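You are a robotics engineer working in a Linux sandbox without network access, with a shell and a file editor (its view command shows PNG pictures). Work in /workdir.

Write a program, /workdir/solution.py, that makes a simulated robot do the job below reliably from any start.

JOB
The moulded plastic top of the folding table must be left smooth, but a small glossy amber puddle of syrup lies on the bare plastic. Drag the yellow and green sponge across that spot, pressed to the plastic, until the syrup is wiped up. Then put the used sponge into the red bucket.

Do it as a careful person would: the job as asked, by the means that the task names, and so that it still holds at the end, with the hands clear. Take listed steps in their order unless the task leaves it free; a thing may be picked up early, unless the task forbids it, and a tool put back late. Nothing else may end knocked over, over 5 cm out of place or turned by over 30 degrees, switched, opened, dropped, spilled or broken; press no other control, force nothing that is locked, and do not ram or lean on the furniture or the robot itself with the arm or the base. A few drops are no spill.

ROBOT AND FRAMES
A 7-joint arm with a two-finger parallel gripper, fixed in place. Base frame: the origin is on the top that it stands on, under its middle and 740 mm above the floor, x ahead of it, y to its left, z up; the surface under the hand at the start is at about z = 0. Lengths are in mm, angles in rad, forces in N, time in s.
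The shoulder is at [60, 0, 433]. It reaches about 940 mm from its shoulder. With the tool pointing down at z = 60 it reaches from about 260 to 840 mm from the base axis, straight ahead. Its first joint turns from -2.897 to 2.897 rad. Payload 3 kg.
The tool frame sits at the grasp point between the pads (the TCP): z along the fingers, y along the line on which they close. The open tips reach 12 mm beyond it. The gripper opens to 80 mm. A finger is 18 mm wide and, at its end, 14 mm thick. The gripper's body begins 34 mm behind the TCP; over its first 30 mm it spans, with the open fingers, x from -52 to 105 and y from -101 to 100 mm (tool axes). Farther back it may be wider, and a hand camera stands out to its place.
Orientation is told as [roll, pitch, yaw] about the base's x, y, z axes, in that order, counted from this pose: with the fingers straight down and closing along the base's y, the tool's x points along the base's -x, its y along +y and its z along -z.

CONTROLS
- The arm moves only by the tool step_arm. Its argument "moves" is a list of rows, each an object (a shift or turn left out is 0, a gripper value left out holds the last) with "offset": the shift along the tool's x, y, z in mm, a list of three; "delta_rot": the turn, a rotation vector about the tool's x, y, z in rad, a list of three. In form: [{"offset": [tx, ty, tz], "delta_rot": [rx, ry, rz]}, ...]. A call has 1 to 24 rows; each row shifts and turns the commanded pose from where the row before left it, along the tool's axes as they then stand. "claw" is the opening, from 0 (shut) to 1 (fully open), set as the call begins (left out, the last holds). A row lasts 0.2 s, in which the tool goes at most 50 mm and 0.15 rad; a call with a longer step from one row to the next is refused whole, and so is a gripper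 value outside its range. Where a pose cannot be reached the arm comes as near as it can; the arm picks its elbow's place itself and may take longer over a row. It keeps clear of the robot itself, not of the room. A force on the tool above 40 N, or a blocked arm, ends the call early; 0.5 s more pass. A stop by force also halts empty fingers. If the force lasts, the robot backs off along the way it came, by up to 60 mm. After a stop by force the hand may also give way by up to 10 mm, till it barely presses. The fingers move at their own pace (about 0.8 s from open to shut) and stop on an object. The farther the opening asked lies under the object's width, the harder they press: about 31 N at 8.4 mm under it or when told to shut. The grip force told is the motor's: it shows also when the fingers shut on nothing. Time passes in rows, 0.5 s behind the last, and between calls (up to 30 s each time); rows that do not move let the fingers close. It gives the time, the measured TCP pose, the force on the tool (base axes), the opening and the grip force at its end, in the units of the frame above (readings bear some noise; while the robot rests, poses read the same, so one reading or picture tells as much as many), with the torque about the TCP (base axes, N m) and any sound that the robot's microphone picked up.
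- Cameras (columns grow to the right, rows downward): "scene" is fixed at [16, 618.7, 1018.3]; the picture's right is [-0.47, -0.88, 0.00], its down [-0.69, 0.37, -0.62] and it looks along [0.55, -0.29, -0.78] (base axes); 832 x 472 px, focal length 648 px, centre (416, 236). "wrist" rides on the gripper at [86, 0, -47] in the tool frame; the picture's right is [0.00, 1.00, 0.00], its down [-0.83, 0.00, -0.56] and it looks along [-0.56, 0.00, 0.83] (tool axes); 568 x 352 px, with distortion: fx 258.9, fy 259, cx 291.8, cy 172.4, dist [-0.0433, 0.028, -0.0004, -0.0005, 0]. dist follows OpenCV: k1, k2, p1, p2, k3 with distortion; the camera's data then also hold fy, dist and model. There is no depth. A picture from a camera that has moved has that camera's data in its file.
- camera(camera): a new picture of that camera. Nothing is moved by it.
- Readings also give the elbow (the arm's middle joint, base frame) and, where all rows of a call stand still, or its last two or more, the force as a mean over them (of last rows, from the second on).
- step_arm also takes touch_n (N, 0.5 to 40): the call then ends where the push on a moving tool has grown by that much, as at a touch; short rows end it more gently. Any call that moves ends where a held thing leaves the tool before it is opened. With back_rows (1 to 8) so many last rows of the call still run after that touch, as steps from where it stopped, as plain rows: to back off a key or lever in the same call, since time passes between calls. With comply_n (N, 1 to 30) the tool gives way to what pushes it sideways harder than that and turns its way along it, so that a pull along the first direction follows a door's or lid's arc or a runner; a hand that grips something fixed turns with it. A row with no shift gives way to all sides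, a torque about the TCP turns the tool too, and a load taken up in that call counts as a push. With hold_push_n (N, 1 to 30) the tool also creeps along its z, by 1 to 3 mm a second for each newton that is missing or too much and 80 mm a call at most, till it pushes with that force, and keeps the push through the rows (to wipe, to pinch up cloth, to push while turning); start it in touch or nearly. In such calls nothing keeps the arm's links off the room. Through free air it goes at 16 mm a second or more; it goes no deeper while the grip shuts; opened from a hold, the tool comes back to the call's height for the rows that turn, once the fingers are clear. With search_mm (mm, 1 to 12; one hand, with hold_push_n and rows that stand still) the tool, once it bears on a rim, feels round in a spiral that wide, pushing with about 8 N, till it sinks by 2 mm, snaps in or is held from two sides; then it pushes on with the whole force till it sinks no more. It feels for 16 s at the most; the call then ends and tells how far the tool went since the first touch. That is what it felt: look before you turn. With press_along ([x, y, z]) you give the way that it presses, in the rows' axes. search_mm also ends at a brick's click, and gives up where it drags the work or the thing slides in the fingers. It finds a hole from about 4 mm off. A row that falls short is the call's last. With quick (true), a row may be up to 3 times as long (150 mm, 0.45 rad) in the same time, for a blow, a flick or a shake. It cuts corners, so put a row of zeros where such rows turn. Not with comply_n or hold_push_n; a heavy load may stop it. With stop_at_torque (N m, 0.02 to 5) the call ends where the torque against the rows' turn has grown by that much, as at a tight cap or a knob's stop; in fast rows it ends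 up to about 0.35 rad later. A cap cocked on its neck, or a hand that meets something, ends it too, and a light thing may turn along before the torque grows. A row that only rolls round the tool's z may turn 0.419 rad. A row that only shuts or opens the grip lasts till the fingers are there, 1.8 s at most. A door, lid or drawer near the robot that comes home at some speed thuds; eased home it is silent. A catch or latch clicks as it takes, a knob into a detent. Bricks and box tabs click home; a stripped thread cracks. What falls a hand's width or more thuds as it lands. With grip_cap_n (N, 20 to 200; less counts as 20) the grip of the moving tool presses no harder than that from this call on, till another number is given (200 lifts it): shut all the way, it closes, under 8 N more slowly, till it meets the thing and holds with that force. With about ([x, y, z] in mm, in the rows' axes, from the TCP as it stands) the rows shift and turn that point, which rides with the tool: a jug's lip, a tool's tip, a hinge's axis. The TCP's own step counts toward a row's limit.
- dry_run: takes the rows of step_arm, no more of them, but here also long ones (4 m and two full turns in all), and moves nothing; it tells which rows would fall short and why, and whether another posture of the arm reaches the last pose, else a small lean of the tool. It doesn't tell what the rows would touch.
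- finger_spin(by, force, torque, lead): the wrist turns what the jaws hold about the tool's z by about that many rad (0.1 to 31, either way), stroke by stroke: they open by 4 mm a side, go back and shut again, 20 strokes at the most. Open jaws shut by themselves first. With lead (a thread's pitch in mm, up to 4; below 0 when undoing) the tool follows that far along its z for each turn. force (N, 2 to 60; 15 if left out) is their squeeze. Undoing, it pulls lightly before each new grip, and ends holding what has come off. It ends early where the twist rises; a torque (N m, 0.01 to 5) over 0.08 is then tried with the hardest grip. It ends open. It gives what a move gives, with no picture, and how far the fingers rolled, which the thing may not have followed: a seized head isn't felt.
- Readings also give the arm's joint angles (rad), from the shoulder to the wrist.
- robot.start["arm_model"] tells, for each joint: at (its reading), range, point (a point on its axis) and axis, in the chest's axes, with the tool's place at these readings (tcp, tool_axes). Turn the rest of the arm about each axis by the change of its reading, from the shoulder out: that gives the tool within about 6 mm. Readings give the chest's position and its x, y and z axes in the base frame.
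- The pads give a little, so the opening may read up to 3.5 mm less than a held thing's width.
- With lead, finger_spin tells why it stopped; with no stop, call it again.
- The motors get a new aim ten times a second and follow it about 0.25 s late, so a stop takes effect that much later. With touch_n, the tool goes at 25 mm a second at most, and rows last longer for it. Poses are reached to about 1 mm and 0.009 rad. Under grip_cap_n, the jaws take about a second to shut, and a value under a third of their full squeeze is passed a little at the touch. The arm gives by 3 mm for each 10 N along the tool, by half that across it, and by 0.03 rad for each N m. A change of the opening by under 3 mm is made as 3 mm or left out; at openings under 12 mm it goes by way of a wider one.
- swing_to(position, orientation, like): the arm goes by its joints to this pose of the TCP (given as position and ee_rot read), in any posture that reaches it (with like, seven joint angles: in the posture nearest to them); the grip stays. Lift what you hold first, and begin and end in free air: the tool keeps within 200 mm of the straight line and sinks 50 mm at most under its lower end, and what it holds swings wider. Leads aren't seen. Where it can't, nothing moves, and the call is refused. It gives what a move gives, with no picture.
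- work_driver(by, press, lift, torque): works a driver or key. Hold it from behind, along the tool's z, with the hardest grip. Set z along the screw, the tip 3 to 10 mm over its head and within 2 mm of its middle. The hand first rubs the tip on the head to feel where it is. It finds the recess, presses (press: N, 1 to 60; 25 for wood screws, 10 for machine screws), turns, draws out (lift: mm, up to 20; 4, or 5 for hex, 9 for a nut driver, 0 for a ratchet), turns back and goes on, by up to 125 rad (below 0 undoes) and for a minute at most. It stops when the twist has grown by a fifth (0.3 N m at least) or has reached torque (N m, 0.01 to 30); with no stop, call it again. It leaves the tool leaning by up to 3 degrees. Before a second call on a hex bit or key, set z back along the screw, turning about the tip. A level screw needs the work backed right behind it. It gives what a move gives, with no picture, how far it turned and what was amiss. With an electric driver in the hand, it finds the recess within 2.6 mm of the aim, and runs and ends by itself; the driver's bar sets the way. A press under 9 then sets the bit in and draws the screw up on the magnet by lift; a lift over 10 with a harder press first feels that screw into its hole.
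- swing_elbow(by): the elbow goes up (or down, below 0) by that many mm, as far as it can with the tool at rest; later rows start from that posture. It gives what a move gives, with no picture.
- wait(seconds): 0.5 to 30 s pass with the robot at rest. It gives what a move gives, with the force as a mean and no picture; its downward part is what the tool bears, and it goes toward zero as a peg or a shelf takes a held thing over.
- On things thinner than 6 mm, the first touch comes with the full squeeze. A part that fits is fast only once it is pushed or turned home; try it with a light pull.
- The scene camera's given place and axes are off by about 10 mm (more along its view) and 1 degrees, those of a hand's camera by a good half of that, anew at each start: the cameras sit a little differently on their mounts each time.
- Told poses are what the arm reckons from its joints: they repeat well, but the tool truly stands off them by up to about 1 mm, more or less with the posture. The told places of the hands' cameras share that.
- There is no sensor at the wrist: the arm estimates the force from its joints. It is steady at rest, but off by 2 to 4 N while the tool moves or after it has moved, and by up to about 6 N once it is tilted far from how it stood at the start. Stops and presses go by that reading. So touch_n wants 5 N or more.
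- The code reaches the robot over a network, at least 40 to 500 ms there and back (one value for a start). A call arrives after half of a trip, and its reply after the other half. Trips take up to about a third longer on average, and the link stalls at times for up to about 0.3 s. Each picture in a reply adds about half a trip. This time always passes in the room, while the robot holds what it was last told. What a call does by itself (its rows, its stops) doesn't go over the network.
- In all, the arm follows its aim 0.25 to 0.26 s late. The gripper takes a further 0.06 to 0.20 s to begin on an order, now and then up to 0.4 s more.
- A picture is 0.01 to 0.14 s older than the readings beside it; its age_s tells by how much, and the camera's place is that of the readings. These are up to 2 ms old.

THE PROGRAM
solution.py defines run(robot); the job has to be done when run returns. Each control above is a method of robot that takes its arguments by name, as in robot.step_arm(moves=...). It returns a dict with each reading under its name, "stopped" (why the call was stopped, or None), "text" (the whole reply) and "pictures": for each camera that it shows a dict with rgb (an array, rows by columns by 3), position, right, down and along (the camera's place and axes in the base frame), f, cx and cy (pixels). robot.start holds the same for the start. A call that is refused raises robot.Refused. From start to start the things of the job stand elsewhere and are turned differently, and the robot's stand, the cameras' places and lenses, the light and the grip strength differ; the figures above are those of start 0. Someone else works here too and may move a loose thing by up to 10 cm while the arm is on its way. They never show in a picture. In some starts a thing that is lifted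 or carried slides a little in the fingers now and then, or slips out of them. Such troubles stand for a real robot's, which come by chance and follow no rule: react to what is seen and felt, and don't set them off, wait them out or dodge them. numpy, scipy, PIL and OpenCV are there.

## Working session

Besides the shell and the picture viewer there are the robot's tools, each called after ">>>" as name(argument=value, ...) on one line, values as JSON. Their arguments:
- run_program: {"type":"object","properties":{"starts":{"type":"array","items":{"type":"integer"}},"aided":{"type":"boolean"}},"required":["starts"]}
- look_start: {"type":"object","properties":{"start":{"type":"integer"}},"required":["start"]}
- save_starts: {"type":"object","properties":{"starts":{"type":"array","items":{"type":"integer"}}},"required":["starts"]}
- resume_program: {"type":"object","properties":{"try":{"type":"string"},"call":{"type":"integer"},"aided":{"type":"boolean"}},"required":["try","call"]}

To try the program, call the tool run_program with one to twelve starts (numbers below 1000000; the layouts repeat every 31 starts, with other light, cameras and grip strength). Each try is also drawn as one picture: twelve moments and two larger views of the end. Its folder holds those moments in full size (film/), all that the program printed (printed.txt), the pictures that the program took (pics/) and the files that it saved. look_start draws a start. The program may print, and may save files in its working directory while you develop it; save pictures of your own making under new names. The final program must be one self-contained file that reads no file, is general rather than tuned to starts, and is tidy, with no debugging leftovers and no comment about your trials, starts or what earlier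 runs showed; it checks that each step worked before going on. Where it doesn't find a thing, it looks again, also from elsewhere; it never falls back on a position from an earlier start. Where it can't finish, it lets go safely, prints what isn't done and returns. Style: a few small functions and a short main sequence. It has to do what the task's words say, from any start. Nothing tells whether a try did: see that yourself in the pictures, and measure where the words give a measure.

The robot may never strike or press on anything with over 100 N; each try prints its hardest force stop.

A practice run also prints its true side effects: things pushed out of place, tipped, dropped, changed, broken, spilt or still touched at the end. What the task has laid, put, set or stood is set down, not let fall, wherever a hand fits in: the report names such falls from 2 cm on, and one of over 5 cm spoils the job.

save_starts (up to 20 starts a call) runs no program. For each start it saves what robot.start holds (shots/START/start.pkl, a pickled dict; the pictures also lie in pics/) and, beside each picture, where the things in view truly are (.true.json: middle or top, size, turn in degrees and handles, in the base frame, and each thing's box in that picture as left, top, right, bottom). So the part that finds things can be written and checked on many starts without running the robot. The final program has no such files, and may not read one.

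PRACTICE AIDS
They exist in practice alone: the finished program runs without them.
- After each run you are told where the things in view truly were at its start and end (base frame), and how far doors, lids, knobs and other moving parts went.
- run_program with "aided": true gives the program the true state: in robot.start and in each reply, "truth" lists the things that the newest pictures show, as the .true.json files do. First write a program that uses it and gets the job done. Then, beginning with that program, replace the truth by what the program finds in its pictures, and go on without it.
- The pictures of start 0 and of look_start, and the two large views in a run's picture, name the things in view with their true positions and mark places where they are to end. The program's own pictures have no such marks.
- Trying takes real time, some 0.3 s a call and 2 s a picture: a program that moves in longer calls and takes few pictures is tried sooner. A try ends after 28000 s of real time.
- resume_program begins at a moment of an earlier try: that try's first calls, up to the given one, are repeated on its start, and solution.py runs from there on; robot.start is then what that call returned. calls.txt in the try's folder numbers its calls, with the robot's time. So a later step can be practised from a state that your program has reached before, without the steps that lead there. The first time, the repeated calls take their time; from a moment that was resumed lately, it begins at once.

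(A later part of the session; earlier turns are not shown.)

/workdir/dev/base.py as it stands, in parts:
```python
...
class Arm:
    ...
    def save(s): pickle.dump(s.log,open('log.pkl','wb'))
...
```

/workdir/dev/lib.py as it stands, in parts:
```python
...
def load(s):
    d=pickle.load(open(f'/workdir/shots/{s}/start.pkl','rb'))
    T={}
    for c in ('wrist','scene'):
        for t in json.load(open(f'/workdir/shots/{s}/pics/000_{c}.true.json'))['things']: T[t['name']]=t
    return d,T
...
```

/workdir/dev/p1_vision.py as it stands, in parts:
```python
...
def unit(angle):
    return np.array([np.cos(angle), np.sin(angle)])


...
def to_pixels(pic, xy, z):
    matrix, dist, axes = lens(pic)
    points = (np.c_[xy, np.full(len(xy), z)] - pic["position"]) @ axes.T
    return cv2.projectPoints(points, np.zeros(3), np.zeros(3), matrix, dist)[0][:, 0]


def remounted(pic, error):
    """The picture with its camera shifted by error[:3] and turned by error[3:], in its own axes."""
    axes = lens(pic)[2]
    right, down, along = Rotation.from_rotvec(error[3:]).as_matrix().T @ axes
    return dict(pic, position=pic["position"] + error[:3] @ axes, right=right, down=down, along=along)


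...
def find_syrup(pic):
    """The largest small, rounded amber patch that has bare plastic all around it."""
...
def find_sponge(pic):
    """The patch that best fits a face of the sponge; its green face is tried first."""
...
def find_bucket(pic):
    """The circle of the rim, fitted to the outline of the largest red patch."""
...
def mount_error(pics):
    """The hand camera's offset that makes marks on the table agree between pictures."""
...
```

```bash
cd /workdir; cat dev/p2_act.py; cat dev/p3_debug.py
```

```text
def residue(pic, spot):
    """Places near the spot that are still more amber than the plastic around them."""
    grid = spot + np.mgrid[-70:71, -70:71].reshape(2, -1).T
    pixels = to_pixels(pic, grid, 0).astype(np.float32).reshape(141, 141, 2)
    rgb = cv2.GaussianBlur(cv2.remap(pic["rgb"], pixels, None, cv2.INTER_LINEAR).astype(np.float32), (0, 0), 1.5)
    amber = (np.log(rgb[..., :2].mean(axis=2) + 10) - np.log(rgb[..., 2] + 10)).ravel()
    return grid[(amber > np.median(amber) + 0.12) & (distance(grid, spot) < 52)]


def sponge_in_bucket(pic, bucket):
    """Whether enough of the bucket's floor is covered by something that is not red."""
    grid = np.mgrid[-90:91:3, -90:91:3].reshape(2, -1).T
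    pixels = to_pixels(pic, bucket.xy + grid[distance(grid, 0) < 90], HEIGHT).round().astype(int)
    columns, rows = pixels[~on_border(pic, pixels)].T
    red, green, _ = cv2.GaussianBlur(pic["rgb"], (0, 0), 1.5)[rows, columns].T.astype(float)
    return 9 * np.sum(green > 0.75 * red + 1) > 1000


def from_stand(xy):
    return np.linalg.norm(np.maximum(np.maximum(STAND[0] - xy, xy - STAND[1]), 0), axis=-1)


def free_spot(pic, syrup, keep_off):
    """Bare plastic on the robot's side of the syrup, with room for the hand all round."""
    way = unit(heading(syrup.xy - AXIS))
    back, aside = np.mgrid[-60:400:2, -200:201:2]
    grid = syrup.xy - back[..., None] * way + aside[..., None] * [-way[1], way[0]]
    pixels = to_pixels(pic, grid.reshape(-1, 2), 0).astype(np.float32).reshape(grid.shape)
    seen = cv2.remap(pic["rgb"], pixels, None, cv2.INTER_LINEAR).astype(np.float32)
    seen = np.log(cv2.GaussianBlur(seen, (0, 0), 1.5) + 10)
    seen -= np.median(seen[abs(distance(grid, syrup.xy) - 55) < 5], axis=0)
    bare = (np.ptp(seen, axis=2) < 0.14) & (abs(seen.mean(axis=2)) < 0.45)
    sponge = find_sponge(pic)
    for thing, radius in ((syrup, 45), (sponge, 75)):
        if thing:
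            bare |= distance(grid, thing.xy) < radius
    bare = cv2.medianBlur(bare.astype(np.uint8), 5)
    room = 2 * cv2.distanceTransform(np.pad(bare, 1), cv2.DIST_L2, 5)[1:-1, 1:-1]
    margin = np.min([room - 55, from_stand(grid) - 120, distance(grid, syrup.xy) - 105,
                     distance(grid, keep_off) - 255], axis=0)
    return grid.reshape(-1, 2)[margin.argmax()] if margin.max() > -10 else None


# ---------------------------------------------------------------- moving

def to_polar(pose):
    """A pose as reach, bearing, z, roll, pitch and the wrist's twist, inside its range."""
    arm = np.subtract(pose[:2], AXIS)
    twist = (pose[5] - heading(arm) + 0.75 * np.pi) % (2 * np.pi) - 0.75 * np.pi
    return np.array([np.linalg.norm(arm), heading(arm), *pose[2:5], twist])


def to_frame(polar):
    reach, bearing, z, roll, pitch, twist = polar
    turn = Rotation.from_euler("xyz", [roll, pitch, bearing + twist]) * Rotation.from_euler("y", np.pi)
    return np.array([*(AXIS + reach * unit(bearing)), z]), turn


def path_rows(poses, step):
    """Rows for step_arm that pass through the poses, going round the arm's axis."""
    rows = []
    for a, b in zip(map(to_polar, poses), map(to_polar, poses[1:])):
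        change = abs(b - a)
        length = np.linalg.norm([change[0], max(a[0], b[0]) * change[1], change[2]])
        angle = abs(b[1] + b[5] - a[1] - a[5]) + change[3] + change[4]
        frames = [to_frame(p) for p in np.linspace(a, b, int(max(length / step, angle / 0.13)) + 2)]
        rows += [{"offset": turn.inv().apply(there - here).tolist(),
                  "delta_rot": (turn.inv() * next_turn).as_rotvec().tolist()}
                 for (here, turn), (there, next_turn) in zip(frames, frames[1:])]
    return rows


def at_height(pose, z):
    return [*pose[:2], z, *pose[3:]]


class Arm:
    """The robot, its newest readings and what is known about its hand."""

    def __init__(self, robot):
        self.robot, self.now = robot, robot.start
        self.mount = np.zeros(6)
        self.has_sponge = False

    @property
    def pose(self):
        return np.array([*self.now["position"], *self.now["ee_rot"]])

    @property
    def gripping(self):
        return self.now["finger_gap"] > 3 and self.now["gripper_force"] > 2

    def move(self, *poses, step=45, **options):
        """Pass through the poses; tells why the arm stopped early, if it did."""
        rows = path_rows([self.pose, *poses], step) + [{}]
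        for first in range(0, len(rows), 24):
            self.now = self.robot.step_arm(moves=rows[first:first + 24], **options)
            if self.has_sponge and not self.gripping:
                self.grip(OPEN)
                raise Slipped("the sponge slipped out of the fingers")
            if self.now["stopped"]:
                return self.now["stopped"]
        return None

    def go(self, *poses, step=45):
        """Pass through the poses in free air, and make sure that the last one is reached."""
        for _ in range(2):
            stopped = self.move(*poses, step=step)
            if stopped:
                raise Failure(f"the arm was stopped on its way ({stopped})")
            if distance(self.pose[:3], poses[-1][:3]) < 4:
                return
            poses = poses[-1:]
        if distance(self.pose[:3], poses[-1][:3]) > 12:
            raise Failure("a place is out of the arm's reach")

    def travel(self, pose, over=CLEAR_Z):
        """Go up, across and down to a pose."""
        here = self.pose
        self.go(at_height(here, max(here[2], over)), at_height(pose, max(pose[2], over)), pose)

    def lower(self, z):
        """Go straight down to z, slowly; tells whether something was touched before."""
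        return self.move(at_height(self.pose, z), step=4, touch_n=6)

    def grip(self, opening):
        self.has_sponge = False
        self.now = self.robot.step_arm(moves=[{}] * 3, claw=opening / OPEN)

    def picture(self):
        return remounted(self.robot.camera(camera="wrist")["pictures"]["wrist"], self.mount)

    def look_down(self, xy, twist=0.0, z=CLEAR_Z):
        """A picture from nearly straight above a place on the table."""
        reach, bearing = np.clip(distance(xy, AXIS), 230, 660), heading(xy - AXIS)
        self.travel([*(AXIS + reach * unit(bearing) + 45 * unit(bearing + twist)), z, 0, 0.35, bearing + twist])
        return self.picture()

    def look_out(self, xy):
        """A picture from high up that takes in the whole rim of a bucket at that place."""
        reach, bearing = np.clip(distance(xy, AXIS) - 25, 350, 745), heading(xy - AXIS)
        self.travel([*(AXIS + reach * unit(bearing)), 440, 0, 0, bearing])
        return self.picture()


# ---------------------------------------------------------------- finding

def guesses(arm, find, last):
    """Places worth a close look: the last one known, then what wider views show."""
    if last is not None:
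        yield last
    for bearing in (None, 0, 0.8, 1.6, 0.4, -0.8, -1.6):
        if bearing is not None:
            arm.travel([*(AXIS + 380 * unit(bearing)), 480, 0, 0.25, bearing])
        for pic in (arm.robot.camera(camera="scene")["pictures"]["scene"], arm.picture()):
            thing = find(pic)
            if thing:
                yield thing.xy


def locate(arm, find, name, last=None):
    """A thing as the hand camera sees it from close by."""
    look = arm.look_out if find is find_bucket else arm.look_down
    for xy in guesses(arm, find, last):
        thing = find(look(xy))
        if thing and distance(thing.xy, xy) > 45:
            thing = find(look(thing.xy))
        if thing:
            return thing
    raise Failure(f"the {name} was not found")


def calibrate(arm, spot):
    """Measure how the hand camera sits on its mount, from several views of one spot."""
    pics = [arm.picture()]
    for twist, z in ((-1.2, CLEAR_Z), (0.4, 430), (1.7, CLEAR_Z), (2.8, 370), (-0.5, 380)):
        pics.append(arm.look_down(spot, twist, z))
        error = mount_error(pics) if len(pics) > 3 else None
        if error is not None:
            arm.mount = error
            return
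    raise Failure("the hand camera could not be calibrated")


def plan_places(arm, syrup, bucket):
    """Where the bucket will be in reach, and where the sponge can wait meanwhile."""
    way = unit(heading(bucket.xy - syrup.xy))
    line = bucket.xy - np.arange(0, 500)[:, None] * way
    near = line[np.argmax(distance(line, AXIS) < REACH_IN_R)]
    for back in (200, 130):
        rest = free_spot(arm.look_down(syrup.xy - back * way, z=400), syrup, near)
        if rest is not None:
            return near, rest
    raise Failure("there is no free place to lay the sponge")


# ---------------------------------------------------------------- the sponge

def hand_room(xy, yaw, bucket):
    """How far the upright hand stays from the stand and the bucket (0 if the wrist can't turn so)."""
    body = [(x, y) for x in (-32, 32) for y in range(-102, 103, 6)]
    camera = [(x, y) for x in range(-105, 56, 8) for y in (-30, 0, 30)]
    points = xy + np.array(body + camera) @ [unit(yaw), unit(yaw + np.pi / 2)]
    if not -1.6 < to_polar([*xy, 0, 0, 0, yaw])[5] < 3.2:
        return 0
    return min(from_stand(points).min(), distance(points, bucket.xy).min() - RIM_R - 20)


def pull_clear(arm, sponge, bucket, rest):
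    """Draw the sponge out of a tight place, with the shut fingertips on its back."""
    away = unit(heading(rest - sponge.xy))
    xy = sponge.xy + 15 * away
    yaw = max(np.arange(0, 2 * np.pi, 0.1), key=lambda yaw: hand_room(xy, yaw, bucket))
    if hand_room(xy, yaw, bucket) < 4:
        raise Failure("the hand does not fit in beside the sponge")
    arm.grip(0)
    arm.travel([*xy, sponge.top + 30, 0, 0, yaw])
    arm.lower(sponge.top + 4)
    end = xy + min(90, distance(rest, sponge.xy)) * away
    arm.move([*end, arm.pose[2], 0, 0, yaw], step=8)
    arm.go(at_height(arm.pose, sponge.top + 60))
    arm.grip(OPEN)
    return end


def take_sponge(arm, last, bucket, rest, offset=0):
    """Grip the sponge across its width, `offset` from its middle toward the camera, and lift it a little."""
    blocked = False
    for _ in range(6):
        sponge = locate(arm, find_sponge, "sponge", last)
        last, shift = sponge.xy, offset * (sponge.top < LENGTH)
        grips = [(sponge.xy - shift * unit(yaw), yaw) for yaw in (sponge.yaw, sponge.yaw + np.pi)]
        xy, yaw = max(grips, key=lambda g: min(hand_room(*g, bucket), 25) + np.cos(g[1] - heading(g[0] - AXIS)))
        if blocked or hand_room(xy, yaw, bucket) < 8:
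            last, blocked = pull_clear(arm, sponge, bucket, rest), False
            continue
        arm.travel([*xy, sponge.top + 50, 0, 0, yaw])
        close = find_sponge(arm.picture())
        if not close or distance(close.xy, sponge.xy) > 7 or abs(np.sin(close.yaw - sponge.yaw)) > 0.12:
            continue
        arm.go([*(xy + (close.xy - sponge.xy) / 2), sponge.top + 20, 0, 0, yaw])
        blocked = bool(arm.lower(sponge.top - GRIP_DEPTH))
        if not blocked:
            arm.grip(SQUEEZE * (WIDTH if sponge.top == HEIGHT else HEIGHT))
            if arm.gripping:
                arm.has_sponge = True
                arm.go(at_height(arm.pose, arm.pose[2] + LIFT), step=15)
                return sponge
            arm.grip(OPEN)
    raise Failure("the sponge could not be gripped")


def lay_sponge(arm, xy):
    """Carry the sponge low over the table, set it down and let go."""
    z = arm.pose[2]
    arm.go([*xy, *arm.pose[2:]], step=30)
    arm.lower(max(z - LIFT - 4, LOWEST_Z))
    arm.grip(OPEN)


def wipe(arm, marks, bucket, rest):
    """Drag the pressed sponge to and fro over the marks, sideways to the bucket."""
    yaw = heading(bucket.xy - marks.mean(axis=0))
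    axes = np.array([unit(yaw), unit(yaw + np.pi / 2)])
    along, across = axes @ marks.T
    farthest = bucket.xy @ axes[0] - RIM_R - 70
    lanes = np.minimum((along.min() + along.max()) / 2 + np.array([0, 0, -12, -12, 12, 12]), farthest)
    sides = across.min() - WIDTH / 2, across.max() + WIDTH / 2
    z = arm.pose[2]
    arm.go([*rest, *arm.pose[2:]], [*rest, z, 0, 0, yaw], [*([lanes[0], sides[0]] @ axes), z, 0, 0, yaw], step=30)
    arm.lower(LOWEST_Z)
    for stroke, lane in enumerate(lanes):
        start, end = ([*([lane, sides[(stroke + k) % 2]] @ axes), arm.pose[2], 0, 0, yaw] for k in (0, 1))
        if arm.move(start, end, step=10, hold_push_n=WIPE_N) or arm.pose[2] < LOWEST_Z:
            break
    arm.go(at_height(arm.pose, z), step=15)


def clean_table(arm, syrup, last, bucket, rest):
    """Wipe, lay the sponge aside and look, until no syrup shows."""
    marks = syrup.outline
    for _ in range(5):
        try:
            if not take_sponge(arm, last, bucket, rest).green_up:
                raise Failure("the sponge does not lie on its soft side")
            wipe(arm, marks, bucket, rest)
            lay_sponge(arm, rest)
        except Slipped:
            last = arm.pose[:2]
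            continue
        last, marks = rest, residue(arm.look_down(syrup.xy), syrup.xy)
        if len(marks) < 6:
            return
    raise Failure("syrup is still left after wiping")


# ---------------------------------------------------------------- the bucket

def slide_bucket(arm, last, goal, way):
    """Pinch the near side of the rim and slide the bucket over the table to the goal."""
    for tries_left in (3, 2, 1, 0):
        bucket = locate(arm, find_bucket, "bucket", last)
        if distance(bucket.xy, goal) < 22:
            return bucket
        if not tries_left:
            raise Failure("the bucket could not be slid to its place")
        start, end = bucket.xy - RIM_R * unit(way), goal - RIM_R * unit(way)
        lean = np.clip((max(distance([start, end], AXIS)) - 770) / 200, 0.12, 0.45)
        turn = [-lean, 0, way + np.pi / 2]
        arm.travel([*start, RIM_Z + 25, *turn])
        last = bucket.xy
        if not arm.lower(RIM_Z - 5):
            arm.grip(0)
            if arm.gripping:
                arm.move([*end, arm.pose[2], *turn], step=15)
                last = arm.pose[:2] + RIM_R * unit(way)
            arm.grip(OPEN)


def lower_into(arm, sponge, bucket):
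    """Reach in with the hand leaning, so that the wrist clears the rim, and let go on the floor."""
    def above(bucket):
        yaw = heading(bucket.xy - AXIS)
        xy = bucket.xy - 26 * unit(yaw) - 2 * unit(yaw + np.pi / 2)
        return [*xy, RIM_Z + 45 + sponge.top, 0, LEAN_IN, yaw]

    hang = (sponge.top - GRIP_DEPTH) * np.cos(LEAN_IN) + (LENGTH / 2 + END_GRIP) * np.sin(LEAN_IN)
    arm.travel(above(bucket), over=above(bucket)[2])
    bucket = find_bucket(arm.picture()) or bucket
    arm.go(above(bucket), at_height(above(bucket), hang + 70), step=30)
    arm.move(at_height(above(bucket), hang + 3), step=4, touch_n=8)
    if arm.pose[2] < hang + 30:
        arm.grip(OPEN)
    arm.go(above(bucket), step=30)


def put_in_bucket(arm, bucket, rest):
    """Take the sponge near one end, so that the other hangs low, and set it on the bucket's floor."""
    last = rest
    for _ in range(4):
        try:
            lower_into(arm, take_sponge(arm, last, bucket, rest, END_GRIP), bucket)
        except Slipped:
            last = arm.pose[:2]
        if sponge_in_bucket(arm.look_down(bucket.xy, z=400), bucket):
            return
    raise Failure("the sponge could not be set into the bucket")


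# ---------------------------------------------------------------- the job

def first_sight(robot, find):
    things = [find(robot.start["pictures"][camera]) for camera in ("scene", "wrist")]
    return next((thing.xy for thing in things if thing), None)


def run(robot):
    arm = Arm(robot)
    spot = locate(arm, find_syrup, "syrup", first_sight(robot, find_syrup)).xy
    calibrate(arm, spot)
    syrup = locate(arm, find_syrup, "syrup", spot)
    home = locate(arm, find_bucket, "bucket", first_sight(robot, find_bucket))
    near, rest = plan_places(arm, syrup, home)
    clean_table(arm, syrup, first_sight(robot, find_sponge), home, rest)
    way = heading(home.xy - syrup.xy)
    bucket = slide_bucket(arm, home.xy, near, way)
    put_in_bucket(arm, bucket, rest)
    slide_bucket(arm, bucket.xy, home.xy, way)


# ======== DEBUG (development only)
import pickle as _pk
np.set_printoptions(suppress=True, linewidth=250, precision=2)
_LOG = []
class _Spy:
    def __init__(s, r): s.r = r; s.start = r.start; s.Refused = r.Refused; s.n = 0
    def __getattr__(s, name):
        def call(**kw):
            n = getattr(s.r, name)(**kw); s.n += 1
            o = {k: v for k, v in kw.items() if k != 'moves'}
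            if name == 'camera':
                _LOG.append((s.n, n['pictures'][kw['camera']], n.get('truth')))
                tr = ['%s %s y%s t%s' % (t['name'], t['centre'], t.get('yaw'), t.get('tilt')) for t in n.get('truth') or [] if t['name'] in ('sponge', 'bucket')]
                print('  #%d pic[%d]' % (s.n, len(_LOG) - 1), kw['camera'], *tr)
            elif 'position' in n:
                heard = [l for l in n['text'].split('\n') if l.startswith('heard')]
                print('  #%d t%.0f %dr' % (s.n, n['time_s'], len(kw.get('moves', []))), o or '', n['position'], n['ee_rot'], 'F', n['ft_force'], 'gap', n['finger_gap'], n['gripper_force'], 'q', np.array(n['joint angles'])[[2, 4, 6]], (n['stopped'] or '')[:90], *heard)
            return n
        return call
def _wrap(name):
    f = globals()[name]
    def g(*a, **k):
        if a and isinstance(a[0], Arm): print('>', name)
        r = f(*a, **k)
        if name == 'residue': print('=', name, len(r))
        elif name == 'find_syrup': print('=', name, r and r.xy)
        elif name == 'mount_error': print('=', name, None if r is None else (r[:3], np.degrees(r[3:])))
        elif r is not None or name.startswith('find'): print('=', name, r) if name != 'locate' else 0
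        return r
    globals()[name] = g
for _n in 'find_syrup find_sponge find_bucket mount_error residue sponge_in_bucket plan_places pull_clear take_sponge lay_sponge wipe slide_bucket lower_into'.split(): _wrap(_n)
_run = run
def run(robot):
    try: _run(_Spy(robot))
    finally:
        _pk.dump(_LOG, open('log.pkl', 'wb'))
        print('.\n' * 1 + ' ' * 3500 + 'end')
```

```bash
cd /workdir; cat runs/007_start0/printed.txt | sed 's/  */ /g' | cut -c1-260 | head -150
```

```text
= find_syrup [434.87 449.19]
= find_syrup None
 #1 t4 17r [463.6, 483.4, 310.0] [0.0, 0.352, 0.873] F [0.4, -1.1, -2.1] gap 79.9 0.0 q [ 0.38 -0.2 0.12] 
 #2 pic[0] wrist sponge [343.0, 241.0, 16.0] yNone tNone bucket [627.0, 666.0, 133.0] y-131.0 t0
= find_syrup [422.53 425.17]
 #3 pic[1] wrist sponge [343.0, 241.0, 16.0] yNone tNone bucket [627.0, 666.0, 133.0] y-131.0 t0
 #4 t8 13r [465.7, 410.5, 309.6] [0.0, 0.349, -0.337] F [0.3, 0.2, -1.0] gap 79.9 0.0 q [0.27 0.25 0.92] 
 #5 pic[2] wrist sponge [343.0, 241.0, 16.0] yNone tNone bucket [627.0, 666.0, 133.0] y-131.0 t0
 #6 t12 16r [436.1, 468.0, 430.1] [0.002, 0.346, 1.264] F [0.5, 0.6, -1.8] gap 79.9 0.1 q [ 0.45 -0.26 -0.21] 
 #7 pic[3] wrist sponge [343.0, 241.0, 16.0] yNone tNone bucket [627.0, 666.0, 133.0] y-131.0 t0
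 #8 t15 14r [384.3, 449.3, 310.2] [0.004, 0.358, 2.573] F [0.7, 1.9, -0.4] gap 79.9 0.0 q [ 0.57 -0.62 -1.12] 
 #9 pic[4] wrist sponge [343.0, 241.0, 16.0] yNone tNone bucket [627.0, 666.0, 133.0] y-131.0 t0
= mount_error (array([-4.87, 5.33, -9.16]), array([0.55, 0.07, 1.07]))
 #10 t20 17r [451.8, 458.8, 309.5] [0.002, 0.347, 0.861] F [-0.3, -0.9, 0.2] gap 79.9 0.1 q [ 0.37 -0.17 0.11] 
 #11 pic[5] wrist sponge [343.0, 241.0, 16.0] yNone tNone bucket [627.0, 666.0, 133.0] y-131.0 t0
= find_syrup [425.09 422.87]
= find_bucket Bucket(xy=array([626.78, 681.73]))
= find_bucket None
 #12 t23 8r [536.7, 573.1, 439.4] [0.004, 0.002, 0.876] F [0.4, -0.5, 0.1] gap 79.9 0.1 q [ 0.36 -0.23 0.1 ] 
 #13 pic[6] wrist sponge [343.0, 241.0, 16.0] yNone tNone bucket [627.0, 666.0, 133.0] y-131.0 t0
= find_bucket Bucket(xy=array([624.56, 656.83]))
> plan_places
 #14 t26 11r [325.5, 303.6, 399.6] [-0.005, 0.349, 0.859] F [0.9, 0.8, -0.1] gap 79.9 0.0 q [ 0.38 0.06 -0.06] 
 #15 pic[7] wrist sponge [343.0, 241.0, 16.0] yNone tNone bucket [627.0, 666.0, 133.0] y-131.0 t0
= find_sponge Sponge(xy=array([343.49, 237.44]), yaw=np.float64(0.5411610579858537), top=32, green_up=True)
= plan_places (array([487.02, 495.5 ]), array([313.18, 247.34]))
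= find_sponge Sponge(xy=array([353.15, 268.57]), yaw=np.float64(0.5570277722863822), top=32, green_up=True)
= find_sponge None
> take_sponge
 #16 t28 6r [386.4, 299.5, 309.9] [0.005, 0.351, 0.745] F [0.1, 0.0, -1.0] gap 79.9 0.0 q [ 0.34 -0.02 0.01] 
 #17 pic[8] wrist sponge [343.0, 241.0, 16.0] yNone tNone bucket [627.0, 666.0, 133.0] y-131.0 t0
= find_sponge Sponge(xy=array([342.69, 238.67]), yaw=np.float64(0.5392328627776091), top=32, green_up=True)
 #18 t31 13r [342.7, 238.4, 82.6] [-0.002, -0.002, 0.534] F [-0.2, 1.3, 1.0] gap 79.9 0.1 q [-0.04 -0.51 0.57] 
 #19 pic[9] wrist sponge [343.0, 241.0, 16.0] yNone tNone bucket [627.0, 666.0, 133.0] y-131.0 t0
= find_sponge Sponge(xy=array([348.65, 241.24]), yaw=np.float64(0.5396126628385679), top=32, green_up=True)
 #20 t32 2r [345.9, 239.6, 51.6] [0.005, 0.002, 0.543] F [0.9, 1.4, 2.0] gap 79.9 0.0 q [-0.08 -0.51 0.56] 
 #21 t35 8r {'touch_n': 6} [345.9, 240.3, 26.9] [0.005, 0.002, 0.543] F [-0.4, 0.9, 1.2] gap 79.9 0.1 q [-0.11 -0.49 0.57] 
 #22 t36 3r {'claw': 0.45} [345.8, 240.3, 27.6] [0.005, 0.0, 0.543] F [-0.8, 0.3, 3.3] gap 38.1 8.0 q [-0.11 -0.49 0.57] 
 #23 t38 3r [345.8, 240.4, 48.9] [0.005, 0.0, 0.543] F [-0.3, 1.2, -2.4] gap 37.8 5.8 q [-0.08 -0.5 0.56] 
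= take_sponge Sponge(xy=array([342.69, 238.67]), yaw=np.float64(0.5392328627776091), top=32, green_up=True)
> wipe
 #24 t41 14r [474.1, 383.3, 48.2] [-0.004, 0.002, 0.859] F [0.3, 0.0, -0.8] gap 37.8 6.0 q [ 0.2 -0.46 0.21] 
 #25 t43 10r {'touch_n': 6} [474.0, 383.8, 27.8] [-0.004, 0.0, 0.861] F [0.1, 0.4, 1.3] gap 38.1 7.2 q [ 0.18 -0.47 0.22] stopped in row 8: the force on the tool changed by as much as was asked; the commanded pos
 #26 t47 15r {'hold_push_n': 8} [379.1, 464.8, 20.5] [-0.007, -0.002, 0.865] F [3.9, -2.4, 6.8] gap 38.3 7.9 q [ 0.16 -0.45 0.43] 
 #27 t51 15r {'hold_push_n': 8} [470.8, 387.5, 19.3] [0.014, -0.004, 0.867] F [-3.8, 3.0, 9.0] gap 38.3 8.8 q [ 0.19 -0.46 0.2 ] 
 #28 t54 16r {'hold_push_n': 8} [372.6, 453.7, 19.0] [-0.011, 0.0, 0.866] F [5.9, -3.1, 8.4] gap 38.6 8.3 q [ 0.14 -0.45 0.43] 
 #29 t58 15r {'hold_push_n': 8} [462.4, 376.4, 19.7] [0.007, 0.003, 0.868] F [-4.1, 5.0, 8.0] gap 38.3 7.9 q [ 0.17 -0.46 0.21] 
 #30 t62 17r {'hold_push_n': 8} [388.4, 473.2, 18.8] [-0.007, 0.002, 0.864] F [5.9, -3.6, 8.3] gap 38.6 8.1 q [ 0.16 -0.43 0.4 ] 
 #31 t66 15r {'hold_push_n': 8} [477.4, 396.0, 19.2] [0.005, -0.002, 0.866] F [-3.7, 4.0, 8.4] gap 38.3 8.8 q [ 0.18 -0.43 0.19] 
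 #32 t67 3r [478.3, 393.4, 44.9] [0.004, 0.004, 0.866] F [0.5, 1.2, -1.3] gap 37.8 6.8 q [ 0.2 -0.42 0.18] 
 #33 t68 2r [477.3, 395.9, 48.6] [0.005, -0.003, 0.866] F [-0.1, 1.2, -1.9] gap 37.8 6.5 q [ 0.2 -0.42 0.18] 
> lay_sponge
 #34 t70 9r [313.0, 247.4, 49.6] [0.005, -0.005, 0.866] F [0.0, 0.7, -1.0] gap 37.8 6.8 q [-0.14 -0.55 0.35] 
 #35 t73 8r {'touch_n': 6} [313.4, 247.6, 27.4] [0.005, -0.003, 0.866] F [0.8, -0.6, 2.3] gap 38.1 7.2 q [-0.15 -0.52 0.35] stopped in row 8: the force on the tool changed by as much as was asked; the commanded pos
 #36 t74 3r {'claw': 1.0} [313.2, 247.7, 26.2] [0.005, -0.003, 0.866] F [0.4, -0.5, 0.7] gap 79.9 0.1 q [-0.16 -0.52 0.35] 
 #37 t78 15r [455.3, 456.0, 310.3] [-0.001, 0.349, 0.859] F [0.3, -0.8, -1.1] gap 79.9 0.1 q [ 0.6 -0.29 0.19] 
 #38 pic[10] wrist sponge [312.0, 246.0, 16.0] yNone tNone bucket [627.0, 666.0, 133.0] y-131.0 t0
= residue 0
> slide_bucket
 #39 t80 8r [545.4, 564.5, 439.9] [0.003, 0.002, 0.861] F [0.2, -0.1, -1.4] gap 79.9 0.1 q [ 0.57 -0.38 0.15] 
 #40 pic[11] wrist sponge [312.0, 246.0, 16.0] yNone tNone bucket [627.0, 666.0, 133.0] y-131.0 t0
= find_bucket Bucket(xy=array([624.72, 656.76]))
 #41 t85 17r [537.4, 554.2, 290.0] [-0.122, 0.001, 2.435] F [0.3, 0.6, -0.3] gap 79.9 0.1 q [ 0.77 -0.66 -1.23] 
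 #42 t87 9r {'touch_n': 6} [537.2, 554.4, 260.1] [-0.122, 0.001, 2.433] F [0.3, 1.2, 0.7] gap 79.9 0.1 q [ 0.74 -0.69 -1.21] 
 #43 t89 3r {'claw': 0.0} [537.3, 554.6, 260.6] [-0.122, 0.001, 2.433] F [1.0, 1.6, 1.8] gap 14.0 30.6 q [ 0.74 -0.69 -1.21] 
 #44 t93 16r [399.3, 392.8, 260.3] [-0.124, 0.001, 2.435] F [1.3, 2.5, 2.8] gap 13.8 31.1 q [ 1.03 -0.54 -1.19] 
 #45 t95 3r {'claw': 1.0} [398.8, 392.0, 259.9] [-0.12, 0.003, 2.435] F [0.7, 0.6, 0.5] gap 79.9 0.1 q [ 1.03 -0.54 -1.19] 
 #46 t99 18r [471.0, 476.1, 439.7] [0.002, 0.003, 0.86] F [0.2, 0.6, -1.5] gap 79.9 0.1 q [ 0.88 -0.29 0.18] 
 #47 pic[12] wrist sponge [312.0, 246.0, 16.0] yNone tNone bucket [496.0, 492.0, 133.0] y-137.0 t0
= find_bucket Bucket(xy=array([493.02, 497.96]))
= slide_bucket Bucket(xy=array([493.02, 497.96]))
> take_sponge
 #48 t102 9r [346.1, 279.0, 310.0] [0.0, 0.347, 0.775] F [0.6, 0.2, -1.2] gap 79.9 0.0 q [ 0.86 0.08 -0.07] 
 #49 pic[13] wrist sponge [312.0, 246.0, 16.0] yNone tNone bucket [496.0, 492.0, 133.0] y-137.0 t0
= find_sponge Sponge(xy=array([312.72, 244.48]), yaw=np.float64(0.8401918372984744), top=32, green_up=True)
 #50 t106 12r [295.4, 226.4, 81.7] [0.0, 0.0, 0.839] F [1.9, 0.8, -0.4] gap 79.9 0.0 q [ 0.3 -1.56 1.15] 
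 #51 pic[14] wrist sponge [312.0, 246.0, 16.0] yNone tNone bucket [496.0, 492.0, 133.0] y-137.0 t0
= find_sponge Sponge(xy=array([318.5 , 248.17]), yaw=np.float64(0.8403755288346626), top=32, green_up=True)
 #52 t107 2r [299.8, 227.5, 51.7] [0.0, 0.0, 0.839] F [-0.1, -0.4, 1.2] gap 79.9 0.1 q [ 0.27 -1.72 1.29] 
 #53 t109 8r {'touch_n': 6} [299.5, 227.5, 27.7] [0.0, 0.0, 0.839] F [-0.1, -0.3, 2.0] gap 79.9 0.1 q [ 0.28 -1.84 1.39] 
 #54 t111 3r {'claw': 0.45} [299.5, 227.4, 28.5] [0.0, 0.0, 0.839] F [-0.7, -0.2, 4.3] gap 38.1 6.9 q [ 0.28 -1.84 1.39] 
 #55 t112 3r [299.7, 227.5, 49.3] [0.0, 0.0, 0.839] F [0.2, 0.2, -0.7] gap 37.8 5.9 q [ 0.28 -1.74 1.3 ] 
= take_sponge Sponge(xy=array([312.72, 244.48]), yaw=np.float64(0.8401918372984744), top=32, green_up=True)
> lower_into
 #56 t117 16r [476.9, 477.8, 342.0] [0.0, 0.423, 0.861] F [0.2, -0.9, -1.6] gap 37.8 6.0 q [ 0.81 -0.46 0.26] 
 #57 pic[15] wrist sponge [486.0, 488.0, 319.0] yNone tNone bucket [496.0, 492.0, 133.0] y-137.0 t0
= find_bucket Bucket(xy=array([492.7 , 486.58]))
 #58 t120 10r [477.5, 466.2, 122.4] [0.0, 0.417, 0.836] F [1.4, -0.3, -0.6] gap 37.8 5.7 q [ 0.69 -0.61 0.32] 
 #59 t124 18r {'touch_n': 8} [476.7, 465.6, 55.9] [0.0, 0.417, 0.847] F [1.1, -0.3, 1.6] gap 37.8 6.0 q [ 0.62 -0.64 0.31] 
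 #60 t126 3r {'claw': 1.0} [476.7, 465.5, 56.0] [0.0, 0.417, 0.847] F [1.3, -0.2, 1.4] gap 79.9 0.0 q [ 0.62 -0.64 0.31] 
 #61 t129 11r [477.2, 465.7, 342.2] [-0.002, 0.42, 0.845] F [1.2, -0.7, -2.4] gap 79.9 0.0 q [ 0.82 -0.45 0.27] 
 #62 t131 6r [521.7, 531.2, 399.3] [-0.002, 0.353, 0.845] F [2.3, -0.3, 0.3] gap 79.9 0.0 q [ 0.66 -0.53 0.13] 
 #63 pic[16] wrist sponge [482.0, 471.0, 20.0] yNone tNone bucket [496.0, 492.0, 133.0] y-137.0 t0
= sponge_in_bucket True
> slide_bucket
 #64 t134 6r [478.3, 479.9, 440.6] [0.003, 0.0, 0.859] F [2.2, 0.4, -0.4] gap 79.9 0.0 q [ 1.13 -0.47 0.29] 
 #65 pic[17] wrist sponge [482.0, 471.0, 20.0] yNone tNone bucket [496.0, 492.0, 133.0] y-137.0 t0
= find_bucket Bucket(xy=array([492.76, 498.39]))
 #66 t138 17r [405.0, 395.8, 289.5] [-0.12, -0.005, 2.437] F [0.4, 1.4, 0.9] gap 79.9 0.0 q [ 1.41 -0.92 -0.96] 
 #67 t140 9r {'touch_n': 6} [405.4, 395.6, 260.3] [-0.12, -0.005, 2.437] F [-0.1, 1.7, 0.1] gap 79.9 0.1 q [ 1.3 -0.98 -0.92] 
 #68 t142 3r {'claw': 0.0} [405.2, 395.6, 260.0] [-0.12, -0.004, 2.438] F [-0.8, 1.4, 0.2] gap 13.8 30.9 q [ 1.3 -0.98 -0.92] 
 #69 t146 15r [536.6, 554.2, 259.0] [-0.115, 0.002, 2.437] F [-0.5, -1.2, -0.2] gap 13.5 30.8 q [ 1.01 -0.96 -1.1 ] 
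 #70 t148 3r {'claw': 1.0} [536.6, 553.9, 258.9] [-0.122, 0.0, 2.438] F [-0.5, -1.1, -0.1] gap 79.9 0.1 q [ 1.01 -0.97 -1.1 ] 
 #71 t152 18r [545.9, 566.6, 440.7] [-0.002, 0.004, 0.857] F [0.2, 0.6, -0.7] gap 79.9 0.1 q [ 0.87 -0.62 0.24] 
 #72 pic[18] wrist sponge [620.0, 631.0, 20.0] yNone tNone bucket [635.0, 650.0, 133.0] y-140.0 t0
= find_bucket Bucket(xy=array([631.72, 640.98]))
= slide_bucket Bucket(xy=array([631.72, 640.98]))
.
 end
```

View /workdir/runs/007_start0/film.png

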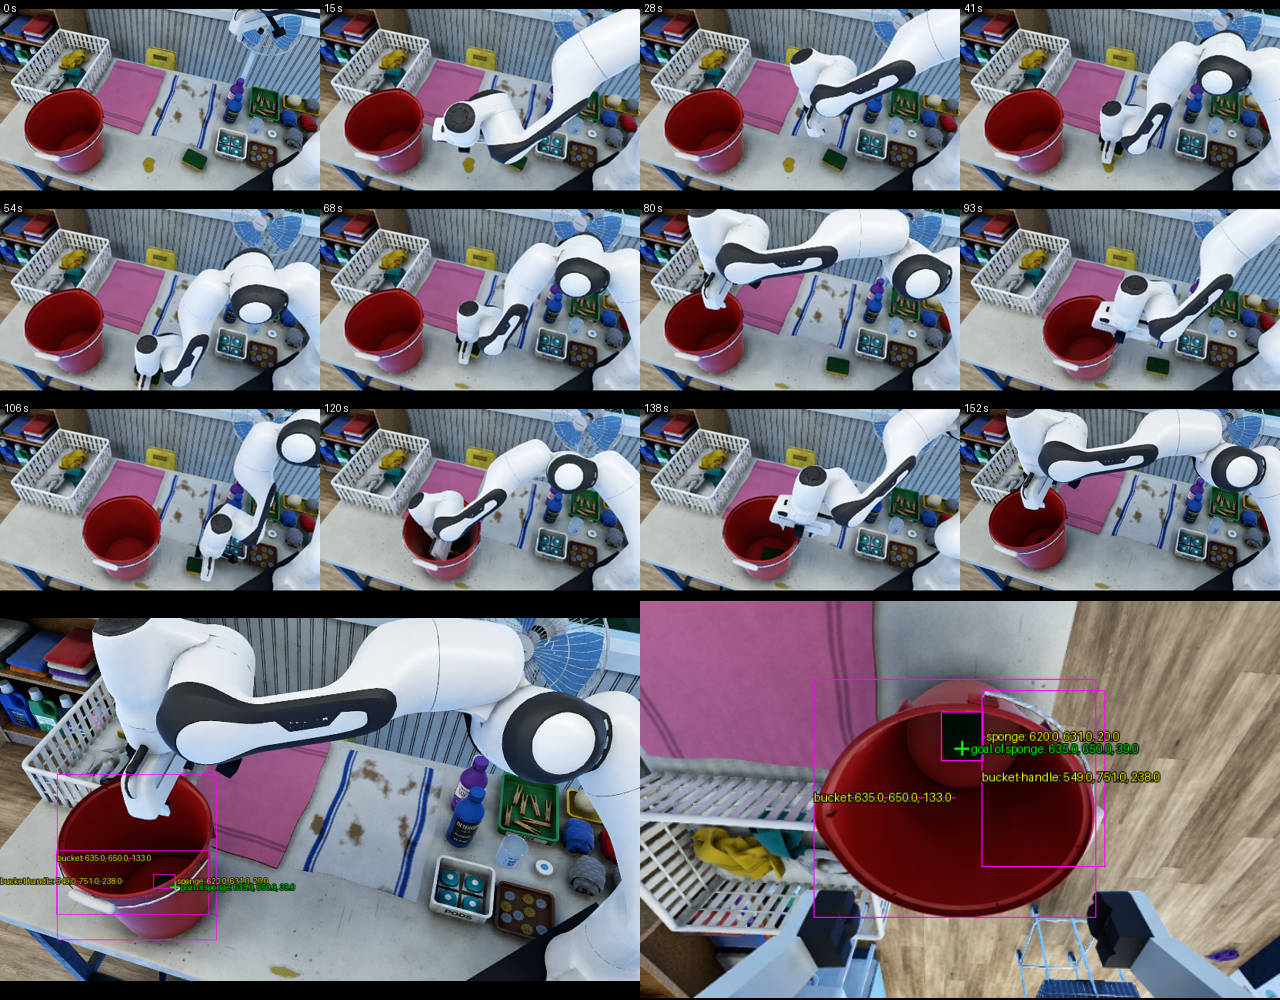

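View /workdir/runs/007_start0/pics/049_wrist.png

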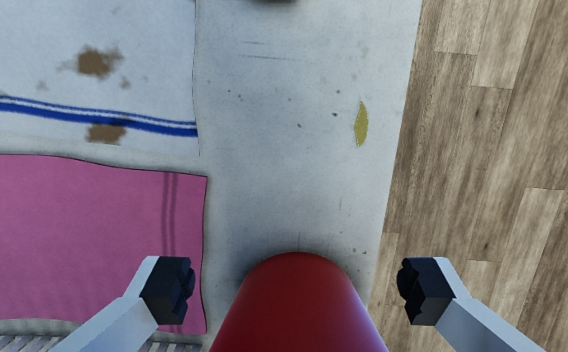

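```bash
cd /workdir; cat shots/0/pics/*scene*.true.json | head -c 3000; echo; ls shots/0 shots/0/pics; cat dev/lib.py
```

```text
{"time_s": 0.0, "things": [{"name": "sponge", "centre": [343.0, 241.0, 16.0], "corners": [[321.0, 192.0, 3.0], [397.0, 240.0, 3.0], [365.0, 290.0, 17.0], [289.0, 242.0, 29.0]], "top_z": 32.0, "box": [473, 363, 539, 424]}, {"name": "bucket", "centre": [627.0, 666.0, 133.0], "size": [280.0, 276.0, 265.0], "yaw": -131.0, "tilt": 0, "foot_top_z": [0.0, 265.0], "box": [63, 206, 272, 427]}, {"name": "detergent bottle cap", "centre": [453.0, -42.0, 174.0], "size": [34.0, 34.0, 16.0], "yaw": -135.0, "tilt": 0, "foot_top_z": [166.0, 182.0], "box": [609, 219, 631, 239]}, {"name": "softener bottle cap", "centre": [523.0, -113.0, 174.0], "size": [34.0, 34.0, 16.0], "yaw": -135.0, "tilt": 0, "foot_top_z": [166.0, 182.0], "box": [615, 179, 636, 198]}, {"name": "detergent bottle", "centre": [453.0, -42.0, 89.0], "size": [66.0, 66.0, 178.0], "yaw": -135.0, "tilt": 0, "foot_top_z": [0.0, 178.0], "box": [579, 231, 630, 299]}]}
shots/0:
pics
start.pkl

shots/0/pics:
000_scene.json
000_scene.png
000_scene.true.json
000_wrist.json
000_wrist.png
000_wrist.true.json
import pickle, json, numpy as np, cv2
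np.set_printoptions(suppress=True,linewidth=200,precision=2)
def load(s):
    d=pickle.load(open(f'/workdir/shots/{s}/start.pkl','rb'))
    T={}
    for c in ('wrist','scene'):
        for t in json.load(open(f'/workdir/shots/{s}/pics/000_{c}.true.json'))['things']: T[t['name']]=t
    return d,T
def proj(p,X):
    X=np.asarray(X,float)-p['position']
    z=X@p['along']; x=X@p['right']/z; y=X@p['down']/z
    if 'dist' in p:
        k1,k2,p1,p2,k3=p['dist']; r=x*x+y*y; g=1+k1*r+k2*r*r+k3*r**3
        x,y=x*g+2*p1*x*y+p2*(r+2*x*x), y*g+p1*(r+2*y*y)+2*p2*x*y
    return np.stack([p['f']*x+p['cx'],p.get('fy',p['f'])*y+p['cy']],-1)
def top(p,z,x0=-300,x1=1200,y0=-1100,y1=1000,res=2):
    xs=np.arange(x1,x0,-res); ys=np.arange(y1,y0,-res)
    X=np.stack(np.meshgrid(xs,ys,indexing='ij')+(np.full((len(xs),len(ys)),z),),-1).astype(float)
    uv=proj(p,X).astype(np.float32)
    uv[(X-p['position'])@p['along']<10]=-1
    return cv2.remap(p['rgb'],uv[...,0],uv[...,1],cv2.INTER_LINEAR)
```

```bash
cd /workdir; cat > dev/t7.py <<'E'
import sys,pickle,numpy as np,cv2
sys.path.insert(0,'/workdir/dev')
exec(open('dev/p1_vision.py').read()); exec(open('dev/p2_act.py').read())
from PIL import Image
L=pickle.load(open('runs/007_start0/log.pkl','rb'))
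err=np.r_[-4.87,5.33,-9.16,np.radians([.55,.07,1.07])]
spot=np.array([425.09,422.87])
ims=[]
for k in (5,10):
    pic=remounted(L[k][1],err)
    g=spot+np.mgrid[130:-130:-0.5,130:-130:-0.5].reshape(2,-1).T
    px=to_pixels(pic,g,0).astype(np.float32).reshape(520,520,2)
    ims.append(cv2.remap(pic['rgb'],px,None,cv2.INTER_CUBIC))
s=find_syrup(remounted(L[5][1],err))
for im in ims:
    cv2.polylines(im,[((130-(s.outline-spot))*2)[:,::-1].astype(np.int32)],True,(255,0,0),1)
    for a,b in (((474,383.8),(379.1,464.8)),((372.6,453.7),(462.4,376.4)),((388.4,473.2),(477.4,396))):
        f=lambda p:tuple(((130-(np.array(p)-spot))*2)[::-1].astype(int))
        cv2.line(im,f(a),f(b),(0,0,255),1)
Image.fromarray(np.hstack(ims)).save('pics/t7.png')
print(L[5][2])
E
python3 dev/t7.py
```

```text
[{'name': 'sponge', 'centre': [343.0, 241.0, 16.0], 'corners': [[321.0, 192.0, 3.0], [397.0, 240.0, 3.0], [365.0, 290.0, 17.0], [289.0, 242.0, 29.0]], 'top_z': 32.0}, {'name': 'bucket', 'centre': [627.0, 666.0, 133.0], 'size': [280.0, 276.0, 265.0], 'yaw': -131.0, 'tilt': 0, 'foot_top_z': [0.0, 265.0]}, {'name': 'bucket handle', 'centre': [526.0, 753.0, 238.0], 'handles': [[516.0, 762.0, 237.0]], 'moves': 'turns', 'axis': [-0.65, -0.76, 0.0], 'pivot': [626.0, 666.0, 245.0], 'now': 93.0, 'shut_open': [93.0, -93.0]}]
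```

View /workdir/pics/t7.png

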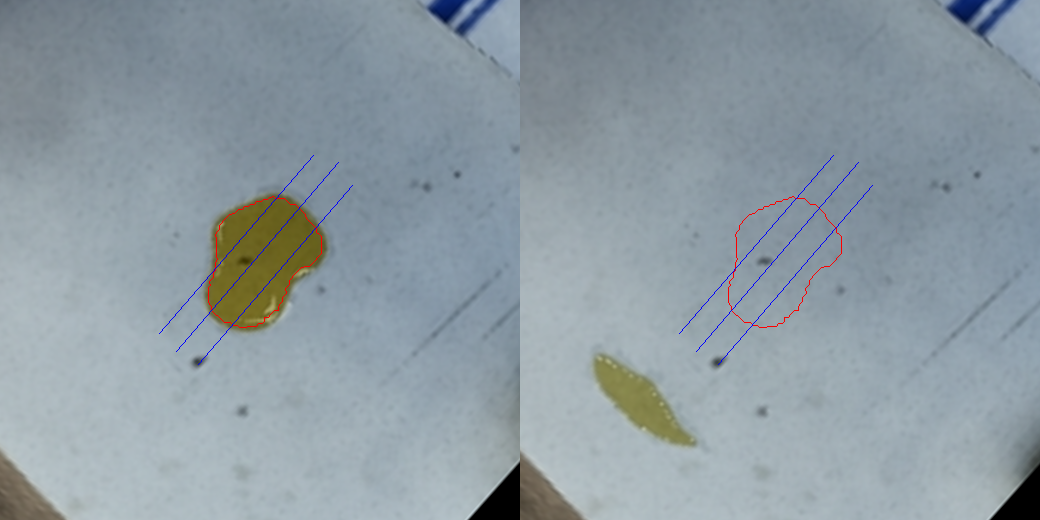

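```bash
cd /workdir; cat > dev/t8.py <<'E'
import sys,pickle,numpy as np,cv2
np.set_printoptions(suppress=True,precision=2,linewidth=200)
exec(open('dev/p1_vision.py').read()); exec(open('dev/p2_act.py').read())
from PIL import Image
L=pickle.load(open('runs/007_start0/log.pkl','rb'))
P=[l[1] for l in L]
def rep(err):
    print(' err',err[:3],np.degrees(err[3:]))
    print('  syrup',[find_syrup(remounted(P[k],err)).xy for k in (0,2,3,4,5,7,8) if find_syrup(remounted(P[k],err))])
    for k in (0,2,3,4,7,8,9,13,14):
        s=find_sponge(remounted(P[k],err))
        t=[x for x in L[k][2] if x['name']=='sponge']
        if s and t: print('  sponge',k,s.xy-t[0]['centre'][:2],end='')
    print()
    for k in (6,11,12,15,16,17,18):
        b=find_bucket(remounted(P[k],err))
        t=[x for x in L[k][2] if x['name']=='bucket handle']
        if b and t: print('  bucket',k,b.xy-t[0]['pivot'][:2],end='')
    print()
rep(np.zeros(6))
for sel in ((1,2,3,4),(1,2,3,4,7,8),(1,2,3,4,7,8,9),(1,2,3,4,6,7,8,9,10,13,14)):
    err=mount_error([P[k] for k in sel]); print(sel); rep(err)
err=mount_error([P[k] for k in (1,2,3,4)])
ims=[]
for k in (6,12,15,9):
    pic=remounted(P[k],err); im=cv2.resize(pic['rgb'],None,fx=1.5,fy=1.5,interpolation=cv2.INTER_CUBIC)
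    t=[x for x in L[k][2] if x['name']=='bucket handle']
    if t and k!=9:
        c=np.array(t[0]['pivot'][:2]); a=np.linspace(0,2*np.pi,90)
        for p in to_pixels(pic,c+135*unit(a).T,263):
            if abs(p).max()<2000: cv2.circle(im,tuple(((p+.5)*1.5).astype(int)),1,(0,255,255),-1)
    else:
        t=[x for x in L[k][2] if x['name']=='sponge'][0]
        y=0.54; c=np.array(t['centre'][:2])
        for z in (32,0):
          q=to_pixels(pic,c+np.array([[45,30],[45,-30],[-45,-30],[-45,30]])@np.array([unit(y),unit(y+np.pi/2)]),z)
          cv2.polylines(im,[((q+.5)*1.5).astype(np.int32)],True,(0,255,255),1)
    ims.append(im)
Image.fromarray(np.vstack([np.hstack(ims[:2]),np.hstack(ims[2:])])).save('pics/t8.png')
E
python3 dev/t8.py
```

```text
 err [0. 0. 0.] [0. 0. 0.]
  syrup [array([422.53, 425.17]), array([424.71, 426.01]), array([423.56, 424.41]), array([423.93, 423.31]), array([423.12, 425.05]), array([423.31, 426.87])]
  sponge 2 [-0.71  2.83]  sponge 4 [-1.1  -0.22]  sponge 7 [-1.18  0.28]  sponge 8 [-1.51  0.59]  sponge 9 [-2.22  0.84]  sponge 13 [-1.27  0.7 ]  sponge 14 [-3.09 -0.56]
  bucket 6 [-4.54 -3.62]  bucket 11 [-1.58  0.35]  bucket 12 [-2.39  0.53]  bucket 15 [-4.08 -1.27]  bucket 16 [-1.62  1.  ]  bucket 17 [-2.54  0.91]  bucket 18 [-5.21 -4.33]
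(1, 2, 3, 4)
 err [-4.87  5.33 -9.16] [0.55 0.07 1.07]
  syrup [array([423.8 , 422.62]), array([423.41, 423.39]), array([425.16, 422.11]), array([425.87, 425.59]), array([425.09, 422.87]), array([429.45, 426.72])]
  sponge 2 [-7.21 -3.11]  sponge 4 [-5.42 -1.86]  sponge 7 [ 0.49 -3.56]  sponge 8 [-0.31 -2.33]  sponge 9 [5.65 0.24]  sponge 13 [ 0.72 -1.52]  sponge 14 [6.5  2.17]
  bucket 6 [-1.44 -9.17]  bucket 11 [-1.28 -9.24]  bucket 12 [-2.98  5.96]  bucket 15 [-3.3  -5.42]  bucket 16 [-2.65  6.47]  bucket 17 [-3.24  6.39]  bucket 18 [-3.28 -9.02]
(1, 2, 3, 4, 7, 8)
 err [-3.4   2.39 -0.61] [ 0.35  0.25 -0.34]
  syrup [array([424.23, 423.51]), array([423.84, 424.01]), array([425.06, 423.01]), array([425.23, 425.06]), array([424.68, 423.53]), array([423.62, 425.74])]
  sponge 2 [-0.35 -0.17]  sponge 4 [0.88 0.26]  sponge 7 [ 0.24 -1.19]  sponge 8 [ 0.18 -1.22]  sponge 9 [ 0.84 -0.47]  sponge 13 [ 0.32 -0.94]  sponge 14 [ 0.23 -0.68]
  bucket 6 [-2.76 -3.86]  bucket 11 [-2.61 -4.14]  bucket 12 [-0.88  0.15]  bucket 15 [-2.27 -1.9 ]  bucket 16 [0.08 0.75]  bucket 17 [-1.01  0.54]  bucket 18 [-3.53 -4.8 ]
(1, 2, 3, 4, 7, 8, 9)
 err [-2.91  2.   -0.12] [ 0.31  0.2  -0.36]
  syrup [array([424.17, 423.59]), array([423.86, 424.1 ]), array([425.11, 423.07]), array([425.19, 424.97]), array([424.6 , 423.58]), array([423.43, 425.61])]
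  sponge 2 [-0.22  0.13]  sponge 4 [1.07 0.51]  sponge 7 [ 0.2  -1.11]  sponge 8 [ 0.09 -1.11]  sponge 9 [ 0.28 -0.42]  sponge 13 [ 0.22 -0.87]  sponge 14 [-0.44 -0.84]
  bucket 6 [-2.48 -3.22]  bucket 11 [-2.14 -3.18]  bucket 12 [-0.81 -0.44]  bucket 15 [-2.21 -1.85]  bucket 16 [0.15 0.21]  bucket 17 [-0.95 -0.02]  bucket 18 [-3.27 -4.36]
(1, 2, 3, 4, 6, 7, 8, 9, 10, 13, 14)
 err [-2.96  2.11  0.17] [ 0.31  0.21 -0.37]
  syrup [array([424.28, 423.76]), array([424.04, 424.06]), array([425.12, 423.27]), array([425.02, 425.05]), array([424.7 , 423.74]), array([423.48, 425.66])]
  sponge 2 [0.05 0.23]  sponge 4 [0.98 0.69]  sponge 7 [ 0.27 -0.92]  sponge 8 [ 0.22 -0.96]  sponge 9 [ 0.39 -0.38]  sponge 13 [ 0.34 -0.73]  sponge 14 [-0.37 -0.8 ]
  bucket 6 [-2.14 -2.87]  bucket 11 [-1.81 -2.86]  bucket 12 [-0.61 -0.47]  bucket 15 [-1.89 -1.73]  bucket 16 [0.35 0.09]  bucket 17 [-0.75 -0.06]  bucket 18 [-2.86 -3.92]
```

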